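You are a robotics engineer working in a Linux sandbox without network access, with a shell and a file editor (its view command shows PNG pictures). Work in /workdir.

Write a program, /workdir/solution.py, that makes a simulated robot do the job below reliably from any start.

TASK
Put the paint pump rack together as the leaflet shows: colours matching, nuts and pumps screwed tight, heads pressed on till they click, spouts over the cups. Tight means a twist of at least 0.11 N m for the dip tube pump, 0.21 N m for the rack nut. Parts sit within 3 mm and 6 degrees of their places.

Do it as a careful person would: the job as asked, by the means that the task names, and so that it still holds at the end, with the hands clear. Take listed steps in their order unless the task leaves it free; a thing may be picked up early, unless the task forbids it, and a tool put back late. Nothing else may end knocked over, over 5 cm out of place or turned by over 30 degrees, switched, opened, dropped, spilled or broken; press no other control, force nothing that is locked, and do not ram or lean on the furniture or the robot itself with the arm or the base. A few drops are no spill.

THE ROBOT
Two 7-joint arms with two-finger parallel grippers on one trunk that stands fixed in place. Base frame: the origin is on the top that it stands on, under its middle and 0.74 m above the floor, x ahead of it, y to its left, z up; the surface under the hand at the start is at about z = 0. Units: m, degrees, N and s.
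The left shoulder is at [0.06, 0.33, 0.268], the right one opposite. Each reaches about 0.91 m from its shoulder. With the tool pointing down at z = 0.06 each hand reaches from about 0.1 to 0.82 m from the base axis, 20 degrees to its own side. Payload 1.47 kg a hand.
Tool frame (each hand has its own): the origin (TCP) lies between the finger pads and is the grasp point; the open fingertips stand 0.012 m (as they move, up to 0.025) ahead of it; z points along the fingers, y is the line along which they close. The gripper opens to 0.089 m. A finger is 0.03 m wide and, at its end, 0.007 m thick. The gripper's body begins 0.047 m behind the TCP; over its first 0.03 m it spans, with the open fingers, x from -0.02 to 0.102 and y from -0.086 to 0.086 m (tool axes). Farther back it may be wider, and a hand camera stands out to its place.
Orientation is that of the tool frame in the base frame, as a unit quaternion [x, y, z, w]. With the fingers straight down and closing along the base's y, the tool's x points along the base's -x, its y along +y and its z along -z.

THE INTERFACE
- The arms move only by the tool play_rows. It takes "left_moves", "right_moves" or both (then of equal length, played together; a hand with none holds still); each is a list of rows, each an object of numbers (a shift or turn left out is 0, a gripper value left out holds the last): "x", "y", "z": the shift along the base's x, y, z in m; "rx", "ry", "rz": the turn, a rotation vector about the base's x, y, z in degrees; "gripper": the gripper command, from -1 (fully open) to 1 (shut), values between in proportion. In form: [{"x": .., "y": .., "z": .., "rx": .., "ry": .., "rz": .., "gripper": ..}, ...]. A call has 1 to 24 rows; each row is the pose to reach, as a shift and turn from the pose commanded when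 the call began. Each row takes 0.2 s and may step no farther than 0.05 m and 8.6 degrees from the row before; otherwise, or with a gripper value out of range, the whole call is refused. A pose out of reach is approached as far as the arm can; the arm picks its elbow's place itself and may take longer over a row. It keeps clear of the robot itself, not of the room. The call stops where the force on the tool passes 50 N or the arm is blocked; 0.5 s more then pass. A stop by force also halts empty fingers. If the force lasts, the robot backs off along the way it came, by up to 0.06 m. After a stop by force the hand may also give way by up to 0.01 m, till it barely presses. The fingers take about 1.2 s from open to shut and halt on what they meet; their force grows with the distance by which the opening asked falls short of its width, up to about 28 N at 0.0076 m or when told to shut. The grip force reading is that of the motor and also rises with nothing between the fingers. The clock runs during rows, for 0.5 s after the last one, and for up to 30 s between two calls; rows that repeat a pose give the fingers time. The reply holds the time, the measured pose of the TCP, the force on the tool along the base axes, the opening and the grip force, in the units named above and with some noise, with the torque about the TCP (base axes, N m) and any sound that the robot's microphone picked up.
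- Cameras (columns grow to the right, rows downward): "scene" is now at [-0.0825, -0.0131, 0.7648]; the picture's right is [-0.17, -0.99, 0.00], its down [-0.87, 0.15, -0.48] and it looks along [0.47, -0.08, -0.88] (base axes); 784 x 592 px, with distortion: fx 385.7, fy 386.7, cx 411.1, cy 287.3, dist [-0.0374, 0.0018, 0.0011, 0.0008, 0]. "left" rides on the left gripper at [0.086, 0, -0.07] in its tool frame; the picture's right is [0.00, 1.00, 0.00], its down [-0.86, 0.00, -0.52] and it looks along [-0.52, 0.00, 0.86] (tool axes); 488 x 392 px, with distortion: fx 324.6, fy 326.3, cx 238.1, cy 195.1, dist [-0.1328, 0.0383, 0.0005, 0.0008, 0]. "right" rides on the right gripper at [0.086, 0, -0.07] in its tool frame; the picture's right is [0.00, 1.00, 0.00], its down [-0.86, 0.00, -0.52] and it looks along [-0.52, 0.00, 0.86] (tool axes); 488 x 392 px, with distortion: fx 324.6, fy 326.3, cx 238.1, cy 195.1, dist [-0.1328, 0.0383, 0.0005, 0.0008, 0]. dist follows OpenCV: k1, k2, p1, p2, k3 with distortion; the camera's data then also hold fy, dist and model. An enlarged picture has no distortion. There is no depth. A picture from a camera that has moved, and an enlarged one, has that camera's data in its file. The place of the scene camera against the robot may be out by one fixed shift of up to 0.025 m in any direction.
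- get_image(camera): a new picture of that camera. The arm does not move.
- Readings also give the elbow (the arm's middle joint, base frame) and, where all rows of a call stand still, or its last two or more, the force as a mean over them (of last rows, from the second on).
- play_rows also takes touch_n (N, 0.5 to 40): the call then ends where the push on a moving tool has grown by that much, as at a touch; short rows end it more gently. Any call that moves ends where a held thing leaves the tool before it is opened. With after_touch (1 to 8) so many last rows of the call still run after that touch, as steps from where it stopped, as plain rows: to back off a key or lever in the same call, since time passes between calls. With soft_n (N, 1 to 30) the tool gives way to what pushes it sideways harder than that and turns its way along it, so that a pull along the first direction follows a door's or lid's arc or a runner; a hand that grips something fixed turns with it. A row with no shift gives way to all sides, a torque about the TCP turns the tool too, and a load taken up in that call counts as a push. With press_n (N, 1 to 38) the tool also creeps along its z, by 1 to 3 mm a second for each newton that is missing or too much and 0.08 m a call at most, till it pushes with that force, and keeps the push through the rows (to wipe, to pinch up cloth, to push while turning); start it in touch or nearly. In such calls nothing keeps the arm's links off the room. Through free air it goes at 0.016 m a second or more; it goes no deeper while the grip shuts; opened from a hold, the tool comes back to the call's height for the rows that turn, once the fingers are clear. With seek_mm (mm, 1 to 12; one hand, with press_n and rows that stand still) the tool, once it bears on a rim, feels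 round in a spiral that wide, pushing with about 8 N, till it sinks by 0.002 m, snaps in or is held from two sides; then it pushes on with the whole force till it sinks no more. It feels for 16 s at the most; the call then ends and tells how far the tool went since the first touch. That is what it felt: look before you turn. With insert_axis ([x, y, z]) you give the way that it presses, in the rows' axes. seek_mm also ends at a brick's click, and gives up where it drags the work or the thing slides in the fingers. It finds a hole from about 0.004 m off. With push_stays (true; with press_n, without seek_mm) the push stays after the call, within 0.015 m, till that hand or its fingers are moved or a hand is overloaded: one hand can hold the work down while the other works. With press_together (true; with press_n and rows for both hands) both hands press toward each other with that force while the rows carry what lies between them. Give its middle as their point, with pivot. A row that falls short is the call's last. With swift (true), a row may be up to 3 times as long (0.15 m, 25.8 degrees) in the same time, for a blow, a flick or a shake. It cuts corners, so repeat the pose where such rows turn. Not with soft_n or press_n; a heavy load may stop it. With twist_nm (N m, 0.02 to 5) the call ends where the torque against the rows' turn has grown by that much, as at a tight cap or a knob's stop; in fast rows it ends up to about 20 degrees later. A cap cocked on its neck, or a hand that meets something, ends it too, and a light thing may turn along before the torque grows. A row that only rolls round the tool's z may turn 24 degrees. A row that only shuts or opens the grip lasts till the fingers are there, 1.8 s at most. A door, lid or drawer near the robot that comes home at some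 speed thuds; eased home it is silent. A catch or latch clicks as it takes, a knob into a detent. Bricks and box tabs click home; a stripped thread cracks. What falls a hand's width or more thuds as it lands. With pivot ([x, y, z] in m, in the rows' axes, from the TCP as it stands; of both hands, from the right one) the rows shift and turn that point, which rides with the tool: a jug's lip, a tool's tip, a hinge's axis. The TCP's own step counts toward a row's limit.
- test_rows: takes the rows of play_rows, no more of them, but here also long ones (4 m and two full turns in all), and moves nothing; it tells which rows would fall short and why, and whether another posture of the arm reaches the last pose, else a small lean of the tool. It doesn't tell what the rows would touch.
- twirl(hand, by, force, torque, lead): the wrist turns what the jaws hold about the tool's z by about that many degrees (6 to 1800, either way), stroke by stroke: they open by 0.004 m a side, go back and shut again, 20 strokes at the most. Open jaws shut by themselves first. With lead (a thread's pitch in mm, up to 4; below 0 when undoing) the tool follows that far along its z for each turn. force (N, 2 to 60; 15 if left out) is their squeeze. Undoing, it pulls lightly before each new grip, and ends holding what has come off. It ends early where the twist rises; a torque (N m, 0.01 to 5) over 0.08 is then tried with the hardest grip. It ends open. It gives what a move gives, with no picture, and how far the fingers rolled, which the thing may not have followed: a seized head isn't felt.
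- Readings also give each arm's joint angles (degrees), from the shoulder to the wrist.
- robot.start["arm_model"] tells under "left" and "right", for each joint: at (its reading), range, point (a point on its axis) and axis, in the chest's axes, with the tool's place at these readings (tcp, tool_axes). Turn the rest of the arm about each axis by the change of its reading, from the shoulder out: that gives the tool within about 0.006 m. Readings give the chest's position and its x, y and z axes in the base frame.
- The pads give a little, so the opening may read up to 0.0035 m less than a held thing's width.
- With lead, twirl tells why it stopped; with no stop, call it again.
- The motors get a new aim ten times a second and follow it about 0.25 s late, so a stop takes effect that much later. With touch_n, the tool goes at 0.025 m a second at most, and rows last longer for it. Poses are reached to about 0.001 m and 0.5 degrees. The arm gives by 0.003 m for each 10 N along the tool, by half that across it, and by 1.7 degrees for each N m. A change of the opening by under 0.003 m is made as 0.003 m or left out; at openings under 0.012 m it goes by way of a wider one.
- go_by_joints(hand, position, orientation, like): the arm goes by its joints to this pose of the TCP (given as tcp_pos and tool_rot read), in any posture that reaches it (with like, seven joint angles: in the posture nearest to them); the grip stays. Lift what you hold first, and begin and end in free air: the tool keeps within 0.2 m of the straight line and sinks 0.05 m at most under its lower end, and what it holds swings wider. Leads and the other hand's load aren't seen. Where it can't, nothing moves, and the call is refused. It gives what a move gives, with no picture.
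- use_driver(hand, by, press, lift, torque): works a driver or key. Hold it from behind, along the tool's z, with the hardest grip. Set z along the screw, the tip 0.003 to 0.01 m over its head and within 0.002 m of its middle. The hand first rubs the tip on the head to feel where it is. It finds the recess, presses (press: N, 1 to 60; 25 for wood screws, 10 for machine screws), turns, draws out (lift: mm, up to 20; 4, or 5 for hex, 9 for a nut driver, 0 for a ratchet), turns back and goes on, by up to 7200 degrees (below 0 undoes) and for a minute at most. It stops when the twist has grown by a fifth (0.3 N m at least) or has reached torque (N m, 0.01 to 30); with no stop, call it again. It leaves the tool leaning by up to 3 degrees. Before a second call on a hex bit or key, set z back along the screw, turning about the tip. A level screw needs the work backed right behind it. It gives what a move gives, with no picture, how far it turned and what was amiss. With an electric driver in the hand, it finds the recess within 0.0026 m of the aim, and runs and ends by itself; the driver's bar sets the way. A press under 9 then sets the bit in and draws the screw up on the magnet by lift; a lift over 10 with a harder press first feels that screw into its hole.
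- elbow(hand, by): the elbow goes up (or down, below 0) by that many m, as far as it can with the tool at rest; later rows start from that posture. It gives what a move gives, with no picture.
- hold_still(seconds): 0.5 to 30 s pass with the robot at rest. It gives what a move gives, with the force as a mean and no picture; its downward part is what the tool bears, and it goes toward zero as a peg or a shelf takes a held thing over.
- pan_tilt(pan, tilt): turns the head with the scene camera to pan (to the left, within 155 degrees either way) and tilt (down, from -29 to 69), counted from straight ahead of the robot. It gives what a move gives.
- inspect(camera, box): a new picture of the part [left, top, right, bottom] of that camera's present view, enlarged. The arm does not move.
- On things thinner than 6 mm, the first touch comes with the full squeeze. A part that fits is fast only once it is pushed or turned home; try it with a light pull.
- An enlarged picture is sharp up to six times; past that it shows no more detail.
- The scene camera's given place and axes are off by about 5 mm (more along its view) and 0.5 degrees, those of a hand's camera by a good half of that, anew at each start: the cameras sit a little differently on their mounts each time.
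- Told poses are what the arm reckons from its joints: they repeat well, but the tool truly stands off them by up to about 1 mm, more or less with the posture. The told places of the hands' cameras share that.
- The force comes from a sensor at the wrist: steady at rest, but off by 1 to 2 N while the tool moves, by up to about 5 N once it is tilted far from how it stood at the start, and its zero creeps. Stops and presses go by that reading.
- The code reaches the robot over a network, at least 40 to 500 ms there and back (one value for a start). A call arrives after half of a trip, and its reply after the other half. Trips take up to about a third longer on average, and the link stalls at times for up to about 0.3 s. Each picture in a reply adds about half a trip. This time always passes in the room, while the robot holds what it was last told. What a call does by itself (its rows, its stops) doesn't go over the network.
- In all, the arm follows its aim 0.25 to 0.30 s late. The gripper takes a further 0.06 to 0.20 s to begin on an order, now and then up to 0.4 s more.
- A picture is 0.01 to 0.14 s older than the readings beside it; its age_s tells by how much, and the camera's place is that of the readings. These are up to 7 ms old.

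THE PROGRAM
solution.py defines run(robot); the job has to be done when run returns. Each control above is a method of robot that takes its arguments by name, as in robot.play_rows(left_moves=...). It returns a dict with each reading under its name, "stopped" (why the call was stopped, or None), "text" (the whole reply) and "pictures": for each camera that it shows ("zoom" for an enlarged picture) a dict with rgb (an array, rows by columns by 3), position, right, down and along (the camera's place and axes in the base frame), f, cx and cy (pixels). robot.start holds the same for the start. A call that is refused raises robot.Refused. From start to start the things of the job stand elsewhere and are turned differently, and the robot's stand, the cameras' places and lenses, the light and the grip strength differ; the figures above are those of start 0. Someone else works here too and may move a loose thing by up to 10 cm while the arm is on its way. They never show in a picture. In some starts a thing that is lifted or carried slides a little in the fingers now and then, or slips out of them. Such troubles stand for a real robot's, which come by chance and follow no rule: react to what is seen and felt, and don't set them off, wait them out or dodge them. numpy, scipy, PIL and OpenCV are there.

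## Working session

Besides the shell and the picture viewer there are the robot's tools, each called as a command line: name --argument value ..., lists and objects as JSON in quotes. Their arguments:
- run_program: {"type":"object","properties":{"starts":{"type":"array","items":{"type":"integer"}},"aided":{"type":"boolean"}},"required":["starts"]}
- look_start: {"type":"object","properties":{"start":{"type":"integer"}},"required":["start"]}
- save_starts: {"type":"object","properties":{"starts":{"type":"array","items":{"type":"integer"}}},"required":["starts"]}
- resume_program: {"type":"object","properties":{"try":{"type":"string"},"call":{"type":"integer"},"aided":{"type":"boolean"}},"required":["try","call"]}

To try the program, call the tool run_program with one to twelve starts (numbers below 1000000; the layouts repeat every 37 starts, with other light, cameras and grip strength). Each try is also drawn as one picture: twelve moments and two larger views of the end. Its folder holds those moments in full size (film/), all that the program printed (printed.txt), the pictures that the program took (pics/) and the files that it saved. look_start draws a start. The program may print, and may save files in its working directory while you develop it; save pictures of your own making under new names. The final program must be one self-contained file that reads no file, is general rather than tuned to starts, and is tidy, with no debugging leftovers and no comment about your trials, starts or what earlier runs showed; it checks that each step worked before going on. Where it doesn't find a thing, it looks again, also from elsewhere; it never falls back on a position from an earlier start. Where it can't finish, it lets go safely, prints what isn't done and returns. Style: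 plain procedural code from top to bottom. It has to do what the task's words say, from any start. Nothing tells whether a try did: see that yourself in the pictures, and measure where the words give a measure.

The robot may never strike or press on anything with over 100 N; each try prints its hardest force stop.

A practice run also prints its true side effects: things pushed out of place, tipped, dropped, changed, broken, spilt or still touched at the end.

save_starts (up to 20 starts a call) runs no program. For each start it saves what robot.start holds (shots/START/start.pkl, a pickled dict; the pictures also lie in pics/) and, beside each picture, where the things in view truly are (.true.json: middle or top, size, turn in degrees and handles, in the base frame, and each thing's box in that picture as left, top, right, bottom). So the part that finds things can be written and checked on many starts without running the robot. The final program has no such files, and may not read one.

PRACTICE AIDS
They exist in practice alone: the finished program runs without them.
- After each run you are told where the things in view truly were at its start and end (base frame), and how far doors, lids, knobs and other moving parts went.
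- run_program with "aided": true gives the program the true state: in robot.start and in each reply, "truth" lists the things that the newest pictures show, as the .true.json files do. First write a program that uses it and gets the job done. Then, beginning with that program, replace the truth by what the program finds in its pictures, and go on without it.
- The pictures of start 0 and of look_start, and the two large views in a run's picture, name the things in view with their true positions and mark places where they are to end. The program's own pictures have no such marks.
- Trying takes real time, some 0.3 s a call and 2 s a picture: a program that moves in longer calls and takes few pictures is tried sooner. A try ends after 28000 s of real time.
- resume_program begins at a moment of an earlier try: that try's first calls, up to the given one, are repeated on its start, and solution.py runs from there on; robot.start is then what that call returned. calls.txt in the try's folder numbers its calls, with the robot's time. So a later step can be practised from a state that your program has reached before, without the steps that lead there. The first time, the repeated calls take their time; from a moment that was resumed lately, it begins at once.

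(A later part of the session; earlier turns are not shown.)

run_program --starts '[583,576,587,563,564,565,566,555,556,557]'

```text
start 583: the program ran to its end; ended at 1798 s after 913 calls; force stops 0; side effects: none; picture: runs/054_start583/film.png
truly, at the start (base frame, m): pump rack base middle [0.376, 0.115, 0.066], turned -94.0 degrees; square bottle middle [0.538, 0.492, 0.061], turned 120.0 degrees; drip cup middle [0.074, 0.158, 0.02], turned -148.0 degrees; square bottle middle [0.413, 0.371, 0.061], turned -18.0 degrees; drip cup middle [0.419, 0.626, 0.02], turned -96.0 degrees; square bottle middle [0.3, 0.548, 0.061], turned -159.0 degrees; drip cup middle [0.224, 0.374, 0.02], turned 41.0 degrees; neck plate middle [0.239, 0.147, 0.004], turned -94.0 degrees; dip tube pump middle [0.383, -0.348, 0.019], turned 161.0 degrees; pump head middle [0.282, -0.282, 0.014], turned 102.0 degrees; dip tube pump middle [0.349, -0.105, 0.015], turned -47.0 degrees; pump head middle [0.607, -0.187, 0.014], turned 43.0 degrees; dip tube pump middle [0.251, -0.07, 0.015], turned 65.0 degrees; pump head middle [0.197, -0.188, 0.014], turned 31.0 degrees; rack nut middle [0.312, 0.341, 0.01], turned -85.0 degrees; rack nut middle [0.565, -0.088, 0.01], turned 156.0 degrees
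truly, at the end (base frame, m): pump rack base middle [0.374, 0.115, 0.066], turned -94.0 degrees; square bottle middle [0.403, 0.199, 0.078], turned -3.0 degrees; drip cup middle [0.346, 0.203, 0.037], turned -2.0 degrees; square bottle middle [0.398, 0.114, 0.078], turned -92.0 degrees; drip cup middle [0.34, 0.118, 0.037], turned 35.0 degrees; square bottle middle [0.393, 0.029, 0.078], turned 87.0 degrees; drip cup middle [0.335, 0.033, 0.037], turned -157.0 degrees; neck plate middle [0.398, 0.114, 0.118], turned -93.0 degrees; dip tube pump middle [0.403, 0.199, 0.102], turned -142.0 degrees; pump head middle [0.38, 0.2, 0.173], turned -94.0 degrees; dip tube pump middle [0.398, 0.114, 0.102], turned 125.0 degrees; pump head middle [0.375, 0.115, 0.174], turned -93.0 degrees; dip tube pump middle [0.393, 0.029, 0.102], turned 63.0 degrees; pump head middle [0.37, 0.031, 0.173], turned -94.0 degrees; rack nut middle [0.389, -0.036, 0.132], turned 6.0 degrees; rack nut middle [0.407, 0.264, 0.132], turned -45.0 degrees
yellow pump: the tube of the yellow pump does not go in
The rack is put together.

start 576: the program ran to its end; ended at 1702 s after 855 calls; force stops 0; side effects: none; picture: runs/054_start576/film.png
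truly, at the start (base frame, m): pump rack base middle [0.396, 0.256, 0.066], turned 90.0 degrees; square bottle middle [0.176, 0.622, 0.061], turned 17.0 degrees; square bottle middle [0.168, 0.429, 0.061], turned 43.0 degrees; drip cup middle [0.339, 0.713, 0.02], turned 64.0 degrees; square bottle middle [0.523, 0.571, 0.061], turned -110.0 degrees; drip cup middle [0.294, 0.512, 0.02], turned 6.0 degrees; neck plate middle [0.265, 0.264, 0.004], turned -88.0 degrees; dip tube pump middle [0.161, 0.032, 0.019], turned 12.0 degrees; pump head middle [0.218, -0.16, 0.014], turned -87.0 degrees; dip tube pump middle [0.216, -0.052, 0.015], turned -142.0 degrees; pump head middle [0.352, -0.111, 0.014], turned 152.0 degrees; dip tube pump middle [0.559, -0.015, 0.019], turned -169.0 degrees; pump head middle [0.434, -0.225, 0.014], turned -81.0 degrees; rack nut middle [0.061, 0.496, 0.01], turned -95.0 degrees; rack nut middle [0.18, 0.193, 0.01], turned 100.0 degrees; drying stand middle [0.442, -0.056, 0.054], turned -91.0 degrees
truly, at the end (base frame, m): pump rack base middle [0.398, 0.256, 0.066], turned 90.0 degrees; square bottle middle [0.373, 0.172, 0.078], turned 0.0 degrees; drip cup middle [0.432, 0.171, 0.037], turned -25.0 degrees; square bottle middle [0.374, 0.257, 0.078], turned 89.0 degrees; drip cup middle [0.432, 0.256, 0.037], turned 2.0 degrees; square bottle middle [0.375, 0.341, 0.078], turned -89.0 degrees; drip cup middle [0.433, 0.341, 0.037], turned -24.0 degrees; neck plate middle [0.374, 0.257, 0.118], turned 90.0 degrees; dip tube pump middle [0.373, 0.172, 0.102], turned 62.0 degrees; pump head middle [0.396, 0.172, 0.173], turned 90.0 degrees; dip tube pump middle [0.374, 0.257, 0.102], turned -72.0 degrees; pump head middle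 [0.397, 0.257, 0.173], turned 89.0 degrees; dip tube pump middle [0.375, 0.341, 0.102], turned 38.0 degrees; pump head middle [0.398, 0.341, 0.173], turned 90.0 degrees; rack nut middle [0.375, 0.406, 0.132], turned -97.0 degrees; rack nut middle [0.373, 0.106, 0.132], turned -2.0 degrees
The rack is put together.

start 587: the program ran to its end; ended at 1655 s after 877 calls; force stops 1, the hardest at 50 N; side effects: none; picture: runs/054_start587/film.png
truly, at the start (base frame, m): pump rack base middle [0.42, -0.002, 0.066], turned 87.0 degrees; square bottle middle [0.345, 0.3, 0.061], turned -23.0 degrees; drip cup middle [0.229, 0.352, 0.02], turned -132.0 degrees; square bottle middle [0.471, 0.399, 0.061], turned 22.0 degrees; drip cup middle [0.441, 0.286, 0.02], turned 15.0 degrees; square bottle middle [0.091, 0.158, 0.061], turned -113.0 degrees; drip cup middle [0.2, 0.112, 0.02], turned 4.0 degrees; neck plate middle [0.27, -0.043, 0.004], turned -93.0 degrees; dip tube pump middle [0.478, -0.516, 0.019], turned 55.0 degrees; pump head middle [0.384, -0.491, 0.014], turned 24.0 degrees; dip tube pump middle [0.344, -0.545, 0.015], turned -88.0 degrees; pump head middle [0.168, -0.012, 0.014], turned -60.0 degrees; dip tube pump middle [0.238, -0.391, 0.015], turned 21.0 degrees; pump head middle [0.233, -0.277, 0.014], turned 173.0 degrees; rack nut middle [0.223, 0.203, 0.01], turned -56.0 degrees; rack nut middle [0.165, -0.241, 0.01], turned 180.0 degrees
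truly, at the end (base frame, m): pump rack base middle [0.42, -0.002, 0.066], turned 87.0 degrees; square bottle middle [0.391, -0.085, 0.078], turned -93.0 degrees; drip cup middle [0.45, -0.089, 0.037], turned -105.0 degrees; square bottle middle [0.396, -0.001, 0.078], turned -92.0 degrees; drip cup middle [0.455, -0.004, 0.037], turned 12.0 degrees; square bottle middle [0.401, 0.085, 0.078], turned 177.0 degrees; drip cup middle [0.459, 0.081, 0.037], turned 47.0 degrees; neck plate middle [0.397, -0.001, 0.118], turned -93.0 degrees; dip tube pump middle [0.391, -0.085, 0.102], turned 124.0 degrees; pump head middle [0.415, -0.086, 0.173], turned 87.0 degrees; dip tube pump middle [0.396, -0.001, 0.102], turned 12.0 degrees; pump head middle [0.419, -0.002, 0.174], turned 86.0 degrees; dip tube pump middle [0.401, 0.085, 0.102], turned 179.0 degrees; pump head middle [0.424, 0.083, 0.174], turned 87.0 degrees; rack nut middle [0.388, -0.15, 0.132], turned -11.0 degrees; rack nut middle [0.405, 0.149, 0.132], turned -87.0 degrees
red head: something is in the way above the red head
The rack is put together.

start 563: the program ran to its end; ended at 1715 s after 767 calls; force stops 0; side effects: none; picture: runs/054_start563/film.png
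truly, at the start (base frame, m): pump rack base middle [0.383, -0.048, 0.066], turned -90.0 degrees; square bottle middle [0.468, 0.252, 0.061], turned -18.0 degrees; drip cup middle [0.246, 0.247, 0.02], turned -13.0 degrees; square bottle middle [0.616, 0.354, 0.061], turned 61.0 degrees; drip cup middle [0.348, 0.319, 0.02], turned 89.0 degrees; square bottle middle [0.47, 0.412, 0.061], turned 11.0 degrees; drip cup middle [0.155, 0.212, 0.02], turned 115.0 degrees; neck plate middle [0.179, -0.019, 0.004], turned 63.0 degrees; dip tube pump middle [0.317, -0.564, 0.019], turned -32.0 degrees; pump head middle [0.326, -0.446, 0.014], turned 132.0 degrees; dip tube pump middle [0.26, -0.507, 0.019], turned 26.0 degrees; pump head middle [0.218, -0.263, 0.014], turned 107.0 degrees; dip tube pump middle [0.273, -0.148, 0.019], turned 136.0 degrees; pump head middle [0.547, -0.522, 0.014], turned -104.0 degrees; rack nut middle [0.504, -0.02, 0.01], turned -141.0 degrees; rack nut middle [0.289, -0.325, 0.01], turned -70.0 degrees
truly, at the end (base frame, m): pump rack base middle [0.383, -0.048, 0.066], turned -90.0 degrees; square bottle middle [0.406, 0.037, 0.078], turned -89.0 degrees; drip cup middle [0.348, 0.037, 0.037], turned 92.0 degrees; square bottle middle [0.407, -0.048, 0.078], turned 1.0 degrees; drip cup middle [0.349, -0.048, 0.037], turned -91.0 degrees; square bottle middle [0.408, -0.133, 0.078], turned -89.0 degrees; drip cup middle [0.35, -0.133, 0.037], turned -5.0 degrees; neck plate middle [0.407, -0.048, 0.118], turned 90.0 degrees; dip tube pump middle [0.406, 0.037, 0.102], turned -164.0 degrees; pump head middle [0.383, 0.037, 0.173], turned -90.0 degrees; dip tube pump middle [0.407, -0.048, 0.102], turned 29.0 degrees; pump head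 middle [0.384, -0.048, 0.174], turned -90.0 degrees; dip tube pump middle [0.408, -0.133, 0.102], turned 178.0 degrees; pump head middle [0.385, -0.133, 0.173], turned -90.0 degrees; rack nut middle [0.408, -0.198, 0.132], turned -179.0 degrees; rack nut middle [0.406, 0.102, 0.132], turned 99.0 degrees
The rack is put together.

start 564: the program ran to its end; ended at 1504 s after 793 calls; force stops 0; side effects: none; picture: runs/054_start564/film.png
truly, at the start (base frame, m): pump rack base middle [0.429, -0.037, 0.066], turned -94.0 degrees; square bottle middle [0.582, 0.325, 0.061], turned -97.0 degrees; drip cup middle [0.29, 0.359, 0.02], turned 52.0 degrees; square bottle middle [0.162, 0.243, 0.061], turned 155.0 degrees; drip cup middle [0.11, 0.108, 0.02], turned 68.0 degrees; square bottle middle [0.478, 0.307, 0.061], turned -122.0 degrees; drip cup middle [0.293, 0.23, 0.02], turned -21.0 degrees; neck plate middle [0.278, -0.078, 0.004], turned -92.0 degrees; dip tube pump middle [0.25, -0.53, 0.019], turned 41.0 degrees; pump head middle [0.328, -0.463, 0.014], turned 175.0 degrees; dip tube pump middle [0.329, -0.555, 0.015], turned -131.0 degrees; pump head middle [0.178, -0.188, 0.014], turned -50.0 degrees; dip tube pump middle [0.488, -0.392, 0.015], turned -28.0 degrees; pump head middle [0.256, -0.337, 0.014], turned -63.0 degrees; rack nut middle [0.099, 0.0, 0.01], turned -48.0 degrees; rack nut middle [0.162, -0.085, 0.01], turned 175.0 degrees
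truly, at the end (base frame, m): pump rack base middle [0.428, -0.038, 0.066], turned -94.0 degrees; square bottle middle [0.458, 0.044, 0.078], turned 176.0 degrees; drip cup middle [0.394, -0.036, 0.037], turned 19.0 degrees; square bottle middle [0.452, -0.04, 0.078], turned 86.0 degrees; drip cup middle [0.4, 0.049, 0.037], turned 153.0 degrees; square bottle middle [0.447, -0.124, 0.078], turned 176.0 degrees; drip cup middle [0.388, -0.12, 0.037], turned -39.0 degrees; neck plate middle [0.453, -0.04, 0.118], turned -94.0 degrees; dip tube pump middle [0.458, 0.044, 0.102], turned 174.0 degrees; pump head middle [0.435, 0.046, 0.174], turned -94.0 degrees; dip tube pump middle [0.452, -0.04, 0.102], turned -144.0 degrees; pump head middle [0.429, -0.038, 0.174], turned -94.0 degrees; dip tube pump middle [0.447, -0.124, 0.102], turned 44.0 degrees; pump head middle [0.424, -0.122, 0.173], turned -95.0 degrees; rack nut middle [0.441, -0.189, 0.132], turned 31.0 degrees; rack nut middle [0.463, 0.11, 0.132], turned 15.0 degrees
The rack is put together.

start 565: the program ran to its end; ended at 1662 s after 829 calls; force stops 0; side effects: none; picture: runs/054_start565/film.png
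truly, at the start (base frame, m): pump rack base middle [0.388, 0.093, 0.066], turned -90.0 degrees; square bottle middle [0.188, 0.479, 0.061], turned -150.0 degrees; drip cup middle [0.316, 0.435, 0.02], turned -175.0 degrees; square bottle middle [0.368, 0.348, 0.061], turned 135.0 degrees; drip cup middle [0.569, 0.449, 0.02], turned 79.0 degrees; square bottle middle [0.339, 0.559, 0.061], turned -52.0 degrees; drip cup middle [0.457, 0.587, 0.02], turned 166.0 degrees; neck plate middle [0.239, 0.15, 0.004], turned -81.0 degrees; dip tube pump middle [0.176, -0.059, 0.019], turned -31.0 degrees; pump head middle [0.577, -0.219, 0.014], turned 119.0 degrees; dip tube pump middle [0.196, -0.274, 0.015], turned 129.0 degrees; pump head middle [0.111, 0.135, 0.014], turned -117.0 degrees; dip tube pump middle [0.375, -0.157, 0.019], turned -14.0 degrees; pump head middle [0.205, -0.337, 0.013], turned -91.0 degrees; rack nut middle [0.185, -0.208, 0.01], turned 50.0 degrees; drying stand middle [0.424, -0.215, 0.054], turned -90.0 degrees
truly, at the end (base frame, m): pump rack base middle [0.386, 0.094, 0.066], turned -89.0 degrees; square bottle middle [0.409, 0.179, 0.078], turned 91.0 degrees; drip cup middle [0.353, 0.01, 0.037], turned -10.0 degrees; square bottle middle [0.411, 0.095, 0.078], turned 91.0 degrees; drip cup middle [0.353, 0.094, 0.037], turned 20.0 degrees; square bottle middle [0.411, 0.01, 0.078], turned -178.0 degrees; drip cup middle [0.351, 0.179, 0.037], turned 92.0 degrees; neck plate middle [0.411, 0.094, 0.118], turned -89.0 degrees; dip tube pump middle [0.409, 0.179, 0.102], turned -167.0 degrees; pump head middle [0.386, 0.179, 0.174], turned -89.0 degrees; dip tube pump middle [0.411, 0.095, 0.102], turned -38.0 degrees; pump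 head middle [0.387, 0.095, 0.174], turned -89.0 degrees; dip tube pump middle [0.411, 0.01, 0.102], turned 128.0 degrees; pump head middle [0.388, 0.009, 0.173], turned -89.0 degrees; rack nut middle [0.412, -0.055, 0.132], turned 70.0 degrees; rack nut middle [0.409, 0.245, 0.132], turned 179.0 degrees
The rack is put together.

start 566: the program ran to its end; ended at 2076 s after 981 calls; force stops 0; side effects: none; picture: runs/054_start566/film.png
truly, at the start (base frame, m): pump rack base middle [0.354, -0.088, 0.066], turned -90.0 degrees; square bottle middle [0.536, 0.281, 0.061], turned 171.0 degrees; drip cup middle [0.268, 0.134, 0.02], turned 30.0 degrees; square bottle middle [0.368, 0.16, 0.061], turned 161.0 degrees; drip cup middle [0.193, 0.346, 0.02], turned -45.0 degrees; square bottle middle [0.285, 0.245, 0.061], turned 27.0 degrees; drip cup middle [0.051, 0.182, 0.02], turned -5.0 degrees; neck plate middle [0.197, -0.107, 0.004], turned -89.0 degrees; dip tube pump middle [0.289, -0.312, 0.019], turned 172.0 degrees; pump head middle [0.206, -0.389, 0.014], turned -37.0 degrees; dip tube pump middle [0.313, -0.436, 0.019], turned -163.0 degrees; pump head middle [0.127, -0.011, 0.014], turned 180.0 degrees; dip tube pump middle [0.105, -0.194, 0.019], turned 42.0 degrees; pump head middle [0.223, -0.529, 0.014], turned 32.0 degrees; rack nut middle [0.16, 0.171, 0.01], turned -120.0 degrees; rack nut middle [0.039, -0.144, 0.01], turned 176.0 degrees
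truly, at the end (base frame, m): pump rack base middle [0.357, -0.088, 0.066], turned -90.0 degrees; square bottle middle [0.38, -0.003, 0.078], turned 92.0 degrees; drip cup middle [0.323, -0.173, 0.037], turned -75.0 degrees; square bottle middle [0.38, -0.087, 0.078], turned 91.0 degrees; drip cup middle [0.323, -0.088, 0.037], turned 134.0 degrees; square bottle middle [0.381, -0.172, 0.078], turned -89.0 degrees; drip cup middle [0.322, -0.003, 0.037], turned -34.0 degrees; neck plate middle [0.381, -0.087, 0.118], turned -90.0 degrees; dip tube pump middle [0.38, -0.003, 0.102], turned -160.0 degrees; pump head middle [0.357, -0.003, 0.173], turned -89.0 degrees; dip tube pump middle [0.38, -0.087, 0.102], turned 113.0 degrees; pump head middle [0.357, -0.088, 0.174], turned -89.0 degrees; dip tube pump middle [0.381, -0.172, 0.102], turned -145.0 degrees; pump head middle [0.358, -0.172, 0.174], turned -90.0 degrees; rack nut middle [0.382, -0.238, 0.132], turned -67.0 degrees; rack nut middle [0.379, 0.062, 0.132], turned -58.0 degrees
yellow head: the left arm was stopped: stopped (left hand): the held thing left the tool; the commanded pose is now the measured one
The rack is put together.

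start 555: the program ran to its end; ended at 1888 s after 970 calls; force stops 0; side effects: none; picture: runs/054_start555/film.png
truly, at the start (base frame, m): pump rack base middle [0.39, -0.05, 0.066], turned -90.0 degrees; square bottle middle [0.382, 0.174, 0.061], turned -170.0 degrees; drip cup middle [0.138, 0.184, 0.02], turned 9.0 degrees; square bottle middle [0.151, -0.047, 0.061], turned -59.0 degrees; drip cup middle [0.504, 0.182, 0.02], turned 179.0 degrees; square bottle middle [0.291, 0.241, 0.061], turned 158.0 degrees; drip cup middle [0.513, 0.262, 0.02], turned -99.0 degrees; neck plate middle [0.28, 0.021, 0.004], turned -89.0 degrees; dip tube pump middle [0.424, -0.52, 0.019], turned -20.0 degrees; pump head middle [0.586, -0.402, 0.014], turned 90.0 degrees; dip tube pump middle [0.517, -0.302, 0.019], turned -168.0 degrees; pump head middle [0.193, -0.264, 0.014], turned 53.0 degrees; dip tube pump middle [0.312, -0.299, 0.015], turned -53.0 degrees; pump head middle [0.17, -0.362, 0.014], turned -21.0 degrees; rack nut middle [0.131, 0.244, 0.01], turned 92.0 degrees; rack nut middle [0.506, -0.159, 0.01], turned 161.0 degrees
truly, at the end (base frame, m): pump rack base middle [0.39, -0.05, 0.066], turned -90.0 degrees; square bottle middle [0.414, 0.035, 0.078], turned 180.0 degrees; drip cup middle [0.355, 0.035, 0.037], turned 152.0 degrees; square bottle middle [0.414, -0.051, 0.078], turned 0.0 degrees; drip cup middle [0.355, -0.05, 0.037], turned 103.0 degrees; square bottle middle [0.414, -0.135, 0.078], turned -179.0 degrees; drip cup middle [0.356, -0.136, 0.037], turned 96.0 degrees; neck plate middle [0.414, -0.05, 0.118], turned -90.0 degrees; dip tube pump middle [0.414, 0.035, 0.102], turned 135.0 degrees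; pump head middle [0.391, 0.035, 0.173], turned -89.0 degrees; dip tube pump middle [0.414, -0.051, 0.102], turned -57.0 degrees; pump head middle [0.391, -0.051, 0.174], turned -89.0 degrees; dip tube pump middle [0.414, -0.135, 0.102], turned -146.0 degrees; pump head middle [0.391, -0.135, 0.173], turned -91.0 degrees; rack nut middle [0.413, -0.2, 0.132], turned -103.0 degrees; rack nut middle [0.414, 0.1, 0.132], turned -56.0 degrees
blue pump: the fingers do not get round the blue pump
cup 3: the cup 3 is not between the fingers as it should be
The rack is put together.

start 556: the program ran to its end; ended at 1775 s after 811 calls; force stops 0; side effects: none; picture: runs/054_start556/film.png
truly, at the start (base frame, m): pump rack base middle [0.436, -0.07, 0.066], turned -92.0 degrees; square bottle middle [0.5, 0.18, 0.061], turned 67.0 degrees; drip cup middle [0.245, 0.218, 0.02], turned -17.0 degrees; square bottle middle [0.296, 0.379, 0.061], turned -69.0 degrees; drip cup middle [0.162, 0.065, 0.02], turned 96.0 degrees; square bottle middle [0.343, 0.216, 0.061], turned -24.0 degrees; drip cup middle [0.224, 0.138, 0.02], turned 71.0 degrees; neck plate middle [0.31, -0.065, 0.004], turned -92.0 degrees; dip tube pump middle [0.377, -0.286, 0.017], turned -146.0 degrees; pump head middle [0.33, -0.387, 0.014], turned 91.0 degrees; dip tube pump middle [0.511, -0.514, 0.019], turned -121.0 degrees; pump head middle [0.192, -0.14, 0.014], turned 148.0 degrees; dip tube pump middle [0.322, -0.213, 0.027], turned 37.0 degrees; pump head middle [0.541, -0.407, 0.014], turned 152.0 degrees; rack nut middle [0.099, -0.002, 0.01], turned -9.0 degrees; rack nut middle [0.109, -0.077, 0.01], turned 125.0 degrees
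truly, at the end (base frame, m): pump rack base middle [0.434, -0.069, 0.066], turned -92.0 degrees; square bottle middle [0.461, 0.014, 0.078], turned -2.0 degrees; drip cup middle [0.403, 0.017, 0.037], turned 85.0 degrees; square bottle middle [0.457, -0.07, 0.078], turned 178.0 degrees; drip cup middle [0.4, -0.067, 0.037], turned -161.0 degrees; square bottle middle [0.455, -0.155, 0.078], turned -3.0 degrees; drip cup middle [0.396, -0.152, 0.037], turned 38.0 degrees; neck plate middle [0.457, -0.07, 0.118], turned -92.0 degrees; dip tube pump middle [0.461, 0.014, 0.102], turned 165.0 degrees; pump head middle [0.438, 0.015, 0.173], turned -92.0 degrees; dip tube pump middle [0.457, -0.07, 0.102], turned -78.0 degrees; pump head middle [0.434, -0.069, 0.174], turned -92.0 degrees; dip tube pump middle [0.455, -0.155, 0.102], turned 176.0 degrees; pump head middle [0.432, -0.153, 0.175], turned -93.0 degrees; rack nut middle [0.464, 0.08, 0.132], turned 19.0 degrees; rack nut middle [0.451, -0.22, 0.132], turned -80.0 degrees
The rack is put together.

start 557: the program ran to its end; ended at 1595 s after 784 calls; force stops 0; side effects: none; picture: runs/054_start557/film.png
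truly, at the start (base frame, m): pump rack base middle [0.433, 0.176, 0.066], turned -91.0 degrees; square bottle middle [0.505, 0.562, 0.061], turned -128.0 degrees; drip cup middle [0.304, 0.275, 0.02], turned 86.0 degrees; square bottle middle [0.386, 0.446, 0.061], turned 177.0 degrees; drip cup middle [0.304, 0.178, 0.02], turned -104.0 degrees; neck plate middle [0.155, 0.012, 0.004], turned -108.0 degrees; dip tube pump middle [0.533, -0.317, 0.015], turned -36.0 degrees; pump head middle [0.32, -0.213, 0.014], turned -77.0 degrees; dip tube pump middle [0.309, -0.028, 0.015], turned 4.0 degrees; pump head middle [0.509, -0.143, 0.014], turned 159.0 degrees; dip tube pump middle [0.223, 0.008, 0.019], turned -6.0 degrees; pump head middle [0.326, -0.126, 0.014], turned -51.0 degrees; rack nut middle [0.471, 0.447, 0.01], turned 21.0 degrees; rack nut middle [0.23, -0.218, 0.01], turned 25.0 degrees; drying stand middle [0.421, -0.21, 0.054], turned -90.0 degrees; leaflet middle [0.638, 0.146, 0.133], turned -90.0 degrees
truly, at the end (base frame, m): pump rack base middle [0.433, 0.175, 0.066], turned -92.0 degrees; square bottle middle [0.46, 0.26, 0.078], turned -92.0 degrees; drip cup middle [0.401, 0.262, 0.037], turned 144.0 degrees; square bottle middle [0.457, 0.175, 0.078], turned 179.0 degrees; drip cup middle [0.399, 0.177, 0.037], turned 15.0 degrees; square bottle middle [0.454, 0.09, 0.078], turned 178.0 degrees; drip cup middle [0.396, 0.092, 0.037], turned -102.0 degrees; neck plate middle [0.457, 0.174, 0.118], turned -92.0 degrees; dip tube pump middle [0.46, 0.26, 0.102], turned 69.0 degrees; pump head middle [0.437, 0.261, 0.173], turned -92.0 degrees; dip tube pump middle [0.457, 0.175, 0.102], turned 18.0 degrees; pump head middle [0.434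, 0.177, 0.174], turned -93.0 degrees; dip tube pump middle [0.454, 0.09, 0.102], turned 20.0 degrees; pump head middle [0.431, 0.091, 0.174], turned -93.0 degrees; rack nut middle [0.452, 0.025, 0.132], turned 125.0 degrees; rack nut middle [0.461, 0.325, 0.132], turned -84.0 degrees
The rack is put together.
```

```bash
cd /workdir/w; ./brief.sh 054 583 576 587 563 564 565 566 555 556 557 2>&1 | cut -c1-190 | head -200
```

```text
== 583
yellow_pump@422  978 plan yellow pump None
yellow_pump@422  978 plan yellow pump relay z 0.019 tilt 90 None
yellow_pump@422  978 plan yellow pump relay z 0.037 tilt 90 None
yellow_pump@422  978 plan yellow pump relay z 0.017 tilt 81 None
yellow_pump@422  978 plan yellow pump relay z 0.035 tilt 81 None
yellow_pump@422  978 plan blue pump relay z 0.019 tilt 90 ('right', 3.9, 0.014, 0.038, 'lean', 105)
yellow_pump@422  1031 plan yellow pump None
yellow_pump@422  1031 plan yellow pump relay z 0.019 tilt 90 None
yellow_pump@422  1031 plan yellow pump relay z 0.037 tilt 90 None
yellow_pump@422  1031 plan yellow pump relay z 0.017 tilt 82 None
yellow_pump@422  1031 plan yellow pump relay z 0.035 tilt 82 None
yellow_pump@422  1031 drag yellow pump ('left', array([-0.071, -0.037, 0. ]))
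yellow_pump@422  1054 recheck yellow pump True ([-1.6, -4.8, -1.9], [2.4, -0.7, -0.9])
yellow_pump@422  1071 find yellow pump
yellow_pump@422  1099 match yellow pump 4 0.70 ([0.321, -0.101, 0.019], 80)
yellow_pump@422  1116 match yellow pump 3 0.72 ([0.32, -0.101, 0.016], 81)
yellow_pump@422  1116 found yellow pump [ 0.32 -0.101 0.016] [-0. 0.99 0.16]
yellow_pump@422  1116 plan yellow pump ('left', 10.0, 0.007, 0.038, 'lean', 60)
yellow_pump@422  1149 hold 0.39 ([0.2, 1.0, 1.2], [3.0, -2.0, -0.1]) w 0.0379
yellow_pump@422 yellow pump: the tube of the yellow pump does not go in
recover@516  1174 match yellow pump 2 0.63 ([0.437, 0.462, 0.017], 81)
recover@516  1174 recheck yellow pump True ([-23.9, 15.9, -6.7], [-2.1, -16.6, 23.5])
blue_head@857 The rack is put together.
== 576
nut_2@263  567 plan nut 2 None
nut_2@263  567 plan nut 2 relay z 0.000 tilt 0 ('left', 2.2, 0.014, 0.03, 'lean', 30)
nut_2@263  632 recheck yellow pump True ([-1.4, -5.1, -0.7], [-5.2, 2.1, 0.1])
red_pump@344  848 plan red pump None
red_pump@344  848 plan red pump relay z 0.019 tilt 90 ('right', 1.5, 0.014, 0.038, 'lean', 120)
red_pump@344  884 hold 0.49 ([0.3, -5.6, 3.6], [1.9, 0.1, 0.1]) w 0.0381
red_pump@344  899 match yellow pump 2 0.52 ([0.24, -0.054, 0.022], 75)
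red_pump@344  899 recheck yellow pump True ([-15.5, 6.5, -2.4], [5.2, -10.9, -135.6])
red_pump@344  917 recheck yellow pump True ([6.3, 2.8, 0.8], [-2.0, 5.7, 0.7])
yellow_pump@456  1084 recheck yellow pump True ([-4.5, -3.2, 1.4], [0.3, -0.8, 0.0])
blue_pump@527  1232 match stand 2 0.58 ([0.441, -0.057, 0.0], 0)
blue_pump@527  1232 recheck stand True ([3.3, 1.3, 0.0], [0.0, -0.0, -180.0])
blue_head@802 The rack is put together.
== 587
plate@177  313 hold 0.27 ([0.1, 0.5, -0.0], [-0.1, 0.2, 0.3]) w 0.0468
nut_1@213  344 match nut 1 2 0.58 ([0.134, 0.183, -0.0], 0)
nut_1@213  344 recheck nut 1 True ([-88.3, -20.4, -0.0], [-0.0, 0.0, -0.0])
nut_1@213  561 seat nut 1 ([0.1, -0.3, -0.1], [0.1, 0.4, 0.0]) score 0.42 seen 2.33
yellow_pump@390  952 recheck yellow pump True ([-4.9, -0.2, 0.4], [0.7, -1.9, 0.3])
red_head@620  1362 ! play_rows stopped in row 1 (right hand): the force on the tool changed by as much as was asked
red_head@620 red head: something is in the way above the red head
red_head@632  1365 plan red head None
red_head@632  1365 plan red head relay z 0.000 tilt 0 ('right', 3.1, 0.014, 0.029, 'lean', 15)
red_head@632  1394 hold 0.63 ([0.7, -0.5, -0.1], [0.3, 0.0, -2.9]) w 0.0283
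yellow_head@709  1498 hold 0.70 ([2.1, 0.7, 4.6], [0.4, 16.7, -0.1]) w 0.0283
yellow_head@709  1542 ! play_rows stopped in row 3 (left hand): the held thing left the tool; the commanded pose is now the measured one
yellow_head@709  1559 ! play_rows heard: snap | stops so far: 1, the hardest at 50 N | stopped in row 1 (left hand): the force on the tool passed its limit at 50 N (the readings are from
yellow_head@709  1560 ! play_rows stops so far: 1, the hardest at 50 N
yellow_head@709  1560 seat yellow head ([0.2, -0.1, -1.0], [-0.9, 0.2, -4.5]) score 0.78 seen 2.20
yellow_head@709  1563 ! go_by_joints stops so far: 1, the hardest at 50 N
yellow_head@709  1565 ! go_by_joints stops so far: 1, the hardest at 50 N
yellow_head@709  1567 ! go_by_joints stops so far: 1, the hardest at 50 N
yellow_head@709  1570 ! go_by_joints stops so far: 1, the hardest at 50 N
yellow_head@709  1571 ! play_rows stops so far: 1, the hardest at 50 N
yellow_head@709  1572 ! play_rows stops so far: 1, the hardest at 50 N
yellow_head@709  1578 ! play_rows stops so far: 1, the hardest at 50 N
yellow_head@709  1579 ! play_rows stops so far: 1, the hardest at 50 N
yellow_head@709  1580 ! play_rows stops so far: 1, the hardest at 50 N
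yellow_head@709  1581 ! play_rows stops so far: 1, the hardest at 50 N
yellow_head@709  1583 ! play_rows stops so far: 1, the hardest at 50 N
yellow_head@709  1584 ! play_rows stops so far: 1, the hardest at 50 N
yellow_head@709  1586 ! play_rows stops so far: 1, the hardest at 50 N
yellow_head@709  1587 ! play_rows stops so far: 1, the hardest at 50 N
yellow_head@709  1588 ! play_rows stops so far: 1, the hardest at 50 N
yellow_head@709  1588 seat yellow head ([1.0, -0.1, -2.8], [-0.4, 0.2, -0.1]) score 0.73 seen 2.25
blue_head@824  1592 ! go_by_joints stops so far: 1, the hardest at 50 N
blue_head@824  1594 ! go_by_joints stops so far: 1, the hardest at 50 N
blue_head@824  1596 ! go_by_joints stops so far: 1, the hardest at 50 N
blue_head@824  1599 ! go_by_joints stops so far: 1, the hardest at 50 N
blue_head@824  1601 ! go_by_joints stops so far: 1, the hardest at 50 N
blue_head@824  1604 ! play_rows stops so far: 1, the hardest at 50 N
blue_head@824  1608 ! play_rows stops so far: 1, the hardest at 50 N
blue_head@824  1610 ! play_rows stops so far: 1, the hardest at 50 N
blue_head@824  1611 ! play_rows stops so far: 1, the hardest at 50 N
blue_head@824  1612 ! play_rows stops so far: 1, the hardest at 50 N
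blue_head@824  1612 ! play_rows stops so far: 1, the hardest at 50 N
blue_head@824  1614 ! play_rows stops so far: 1, the hardest at 50 N
blue_head@824  1615 ! play_rows stops so far: 1, the hardest at 50 N
blue_head@824  1616 ! play_rows stops so far: 1, the hardest at 50 N
blue_head@824  1618 ! play_rows stops so far: 1, the hardest at 50 N
blue_head@824  1619 ! play_rows stops so far: 1, the hardest at 50 N
blue_head@824  1620 ! play_rows stops so far: 1, the hardest at 50 N
blue_head@824  1621 ! play_rows stops so far: 1, the hardest at 50 N
blue_head@824  1625 ! go_by_joints stops so far: 1, the hardest at 50 N
blue_head@824  1631 ! play_rows stops so far: 1, the hardest at 50 N
blue_head@824  1632 ! play_rows stops so far: 1, the hardest at 50 N
blue_head@824  1633 ! play_rows stops so far: 1, the hardest at 50 N
blue_head@824  1634 ! play_rows stops so far: 1, the hardest at 50 N
blue_head@824  1637 ! play_rows stops so far: 1, the hardest at 50 N
blue_head@824  1637 ! play_rows stops so far: 1, the hardest at 50 N
blue_head@824  1638 ! play_rows stops so far: 1, the hardest at 50 N
blue_head@824  1639 ! play_rows stops so far: 1, the hardest at 50 N
blue_head@824  1640 ! play_rows stops so far: 1, the hardest at 50 N
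blue_head@824  1641 ! play_rows stops so far: 1, the hardest at 50 N
blue_head@824  1642 ! play_rows stops so far: 1, the hardest at 50 N
blue_head@824  1642 ! play_rows stops so far: 1, the hardest at 50 N
blue_head@824  1643 ! play_rows stops so far: 1, the hardest at 50 N
blue_head@824  1644 ! play_rows stops so far: 1, the hardest at 50 N
blue_head@824  1645 ! play_rows heard: snap | stops so far: 1, the hardest at 50 N
blue_head@824  1646 ! play_rows stops so far: 1, the hardest at 50 N
blue_head@824  1646 ! play_rows stops so far: 1, the hardest at 50 N
blue_head@824  1648 ! play_rows stops so far: 1, the hardest at 50 N
blue_head@824  1650 ! play_rows stops so far: 1, the hardest at 50 N
blue_head@824  1653 ! go_by_joints stops so far: 1, the hardest at 50 N
blue_head@824  1655 ! go_by_joints stops so far: 1, the hardest at 50 N
blue_head@824 The rack is put together.
== 563
nut_1@210  386 match nut 1 2 0.59 ([0.541, 0.07, 0.0], 0)
nut_1@210  386 recheck nut 1 True ([37.3, 90.4, 0.0], [0.0, 0.0, 0.0])
blue_pump@445  1192 match rack 2 0.21 ([0.459, -0.057, 0.0], 0)
blue_head@715 The rack is put together.
== 564
plate@187  318 hold 0.27 ([-0.0, -0.3, 0.2], [0.2, 0.1, 0.2]) w 0.0472
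plate@187  332 seat plate ([-0.7, 0.3, 1.2], [0.1, 0.8, 0.1]) score 0.39 seen 2.22
nut_1@219  332 plan nut 1 None
nut_1@219  332 plan nut 1 relay z 0.000 tilt 0 ('left', 1.4, 0.014, 0.03, 'lean', 30, 'way', [0.03, 0.0, 0.03])
red_pump@339  792 recheck yellow pump True ([5.2, -0.4, 0.5], [0.6, 0.8, 0.6])
yellow_pump@405  919 plan yellow pump None
yellow_pump@405  919 plan yellow pump relay z 0.019 tilt 90 ('right', 5.2, 0.014, 0.038, 'lean', 90, 'way', [-0.03, 0.0, 0.03])
yellow_pump@405  933 match yellow pump 2 0.60 ([0.353, -0.552, 0.02], 82)
yellow_pump@405  933 recheck yellow pump True ([-0.9, -16.0, -4.3], [-5.4, 12.8, -175.5])
yellow_pump@405  933 plan yellow pump ('right', 9.8, 0.014, 0.038, 'lean', 75)
blue_pump@472  1061 plan blue pump ('right', 12.2, 0.007, 0.038, 'lean', 60, 'way', [0.021, 0.021, 0.03])
blue_pump@472  1195 seat blue pump ([1.3, 1.1, 0.7], [-0.1, 0.3, 0.0]) score 0.45 seen 1.63
blue_head@743 The rack is put together.
== 565
nut_1@217  347 plan nut 1 None
nut_1@217  347 plan nut 1 relay z 0.000 tilt 0 ('left', 1.6, 0.014, 0.03, 'lean', 30)
red_pump@343  830 plan red pump ('right', 10.7, 0.014, 0.038, 'lean', 75)
yellow_pump@411  985 plan yellow pump None
yellow_pump@411  985 plan yellow pump relay z 0.019 tilt 90 ('right', 4.5, 0.014, 0.038, 'lean', 120)
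blue_head@774 The rack is put together.
== 566
nut_2@266  652 thread_takes False [0.1, -0.2, -0.9] w 0.0308
red_pump@325  879 match rack 2 0.19 ([0.262, -0.15, 0.0], 0)
yellow_pump@394  992 plan yellow pump ('left', 9.6, 0.014, 0.038, 'lean', 75, 'way', [-0.009, 0.029, 0.003])
blue_pump@456  1186 match rack 2 0.10 ([0.365, -0.085, 0.0], 0)
blue_pump@456 tries 3 6.9
yellow_head@687  1568 ! go_by_joints the held thing left the tool; the commanded pose is now the measured one
yellow_head@687 yellow head: the left arm was stopped: the held thing left the tool; the commanded pose is now the measured one
recover@706  1572 find yellow head
recover@706  1602 match yellow head 4 0.75 ([0.195, -0.231, 0.025], 179)
recover@706  1619 match yellow head 3 0.80 ([0.194, -0.231, 0.026], 179)
recover@706  1619 found yellow head [ 0.194 -0.231 0.026] [ 0.01 -0.01 -1. ]
yellow_head@739  1633 plan yellow head None
yellow_head@739  1633 plan yellow head relay z 0.000 tilt 0 None
yellow_head@739  1633 plan yellow head relay z 0.018 tilt 0 None
yellow_head@739  1633 plan yellow head relay z 0.002 tilt 25 None
yellow_head@739  1633 plan yellow head relay z 0.020 tilt 25 None
yellow_head@739  1633 plan yellow head relay z 0.002 tilt 25 None
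yellow_head@739  1633 plan yellow head relay z 0.020 tilt 25 None
yellow_head@739  1633 plan yellow head relay z 0.015 tilt 90 None
yellow_head@739  1633 plan yellow head relay z 0.033 tilt 90 None
yellow_head@739  1633 plan yellow head relay z 0.015 tilt 90 None
yellow_head@739  1633 plan yellow head relay z 0.033 tilt 90 ('right', 6.6, 0.014, 0.026, 'lean', 165)
yellow_head@739  1700 match yellow head 2 0.72 ([0.203, 0.049, 0.013], 85)
yellow_head@739  1700 recheck yellow head True ([2.0, 2.0, -10.4], [4.5, -0.2, 9.6])
yellow_head@739  1700 plan yellow head None
yellow_head@739  1700 plan yellow head relay z 0.000 tilt 0 None
yellow_head@739  1700 plan yellow head relay z 0.018 tilt 0 None
yellow_head@739  1700 plan yellow head relay z 0.002 tilt 25 None
yellow_head@739  1700 plan yellow head relay z 0.020 tilt 25 None
yellow_head@739  1700 plan yellow head relay z 0.002 tilt 25 ('left', 7.2, 0.014, 0.008, 'lean', 80)
yellow_head@739  1727 recheck yellow head True ([2.4, 5.3, -0.6], [2.3, -1.0, -1.3])
yellow_head@739  1734 recheck yellow head True ([-2.4, -5.2, 1.8], [-2.2, 1.2, 1.3])
yellow_head@739  1738 plan yellow head None
yellow_head@739  1738 plan yellow head relay z 0.000 tilt 0 None
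yellow_head@739  1738 plan yellow head relay z 0.018 tilt 0 None
yellow_head@739  1738 plan yellow head relay z 0.002 tilt 25 None
yellow_head@739  1738 plan yellow head relay z 0.020 tilt 25 None
yellow_head@739  1738 plan yellow head relay z 0.002 tilt 25 ('left', 7.2, 0.014, 0.008, 'lean', 80)
yellow_head@739  1747 recheck yellow head True ([2.5, 5.5, -1.5], [2.4, -1.2, -1.0])
yellow_head@739  1747 plan yellow head None
yellow_head@739  1747 plan yellow head relay z 0.000 tilt 0 None
yellow_head@739  1747 plan yellow head relay z 0.018 tilt 0 None
yellow_head@739  1747 plan yellow head relay z 0.002 tilt 25 None
yellow_head@739  1747 plan yellow head relay z 0.020 tilt 25 None
yellow_head@739  1747 plan yellow head relay z 0.002 tilt 25 None
yellow_head@739  1747 plan yellow head relay z 0.020 tilt 25 None
yellow_head@739  1747 plan yellow head relay z 0.015 tilt 90 None
yellow_head@739  1747 plan yellow head relay z 0.033 tilt 90 None
yellow_head@739  1747 plan yellow head relay z 0.015 tilt 90 ('right', 3.2, 0.014, 0.026, 'lean', 75)
yellow_head@739  1775 recheck yellow head True ([-3.2, -5.4, 1.0], [-2.5, 0.8, 1.0])
yellow_head@739  1775 plan yellow head None
yellow_head@739  1775 plan yellow head relay z 0.000 tilt 0 None
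yellow_head@739  1775 plan yellow head relay z 0.018 tilt 0 None
yellow_head@739  1775 plan yellow head relay z 0.002 tilt 25 None
yellow_head@739  1775 plan yellow head relay z 0.020 tilt 25 None
yellow_head@739  1775 plan yellow head relay z 0.002 tilt 25 ('right', 7.4, 0.014, 0.008, 'lean', 80)
yellow_head@739  1786 recheck yellow head True ([2.3, 5.9, -1.6], [2.2, -0.6, -1.1])
yellow_head@739  1786 plan yellow head None
yellow_head@739  1786 plan yellow head relay z 0.000 tilt 0 None
yellow_head@739  1786 plan yellow head relay z 0.018 tilt 0 None
yellow_head@739  1786 plan yellow head relay z 0.002 tilt 25 None
yellow_head@739  1786 plan yellow head relay z 0.020 tilt 25 None
```

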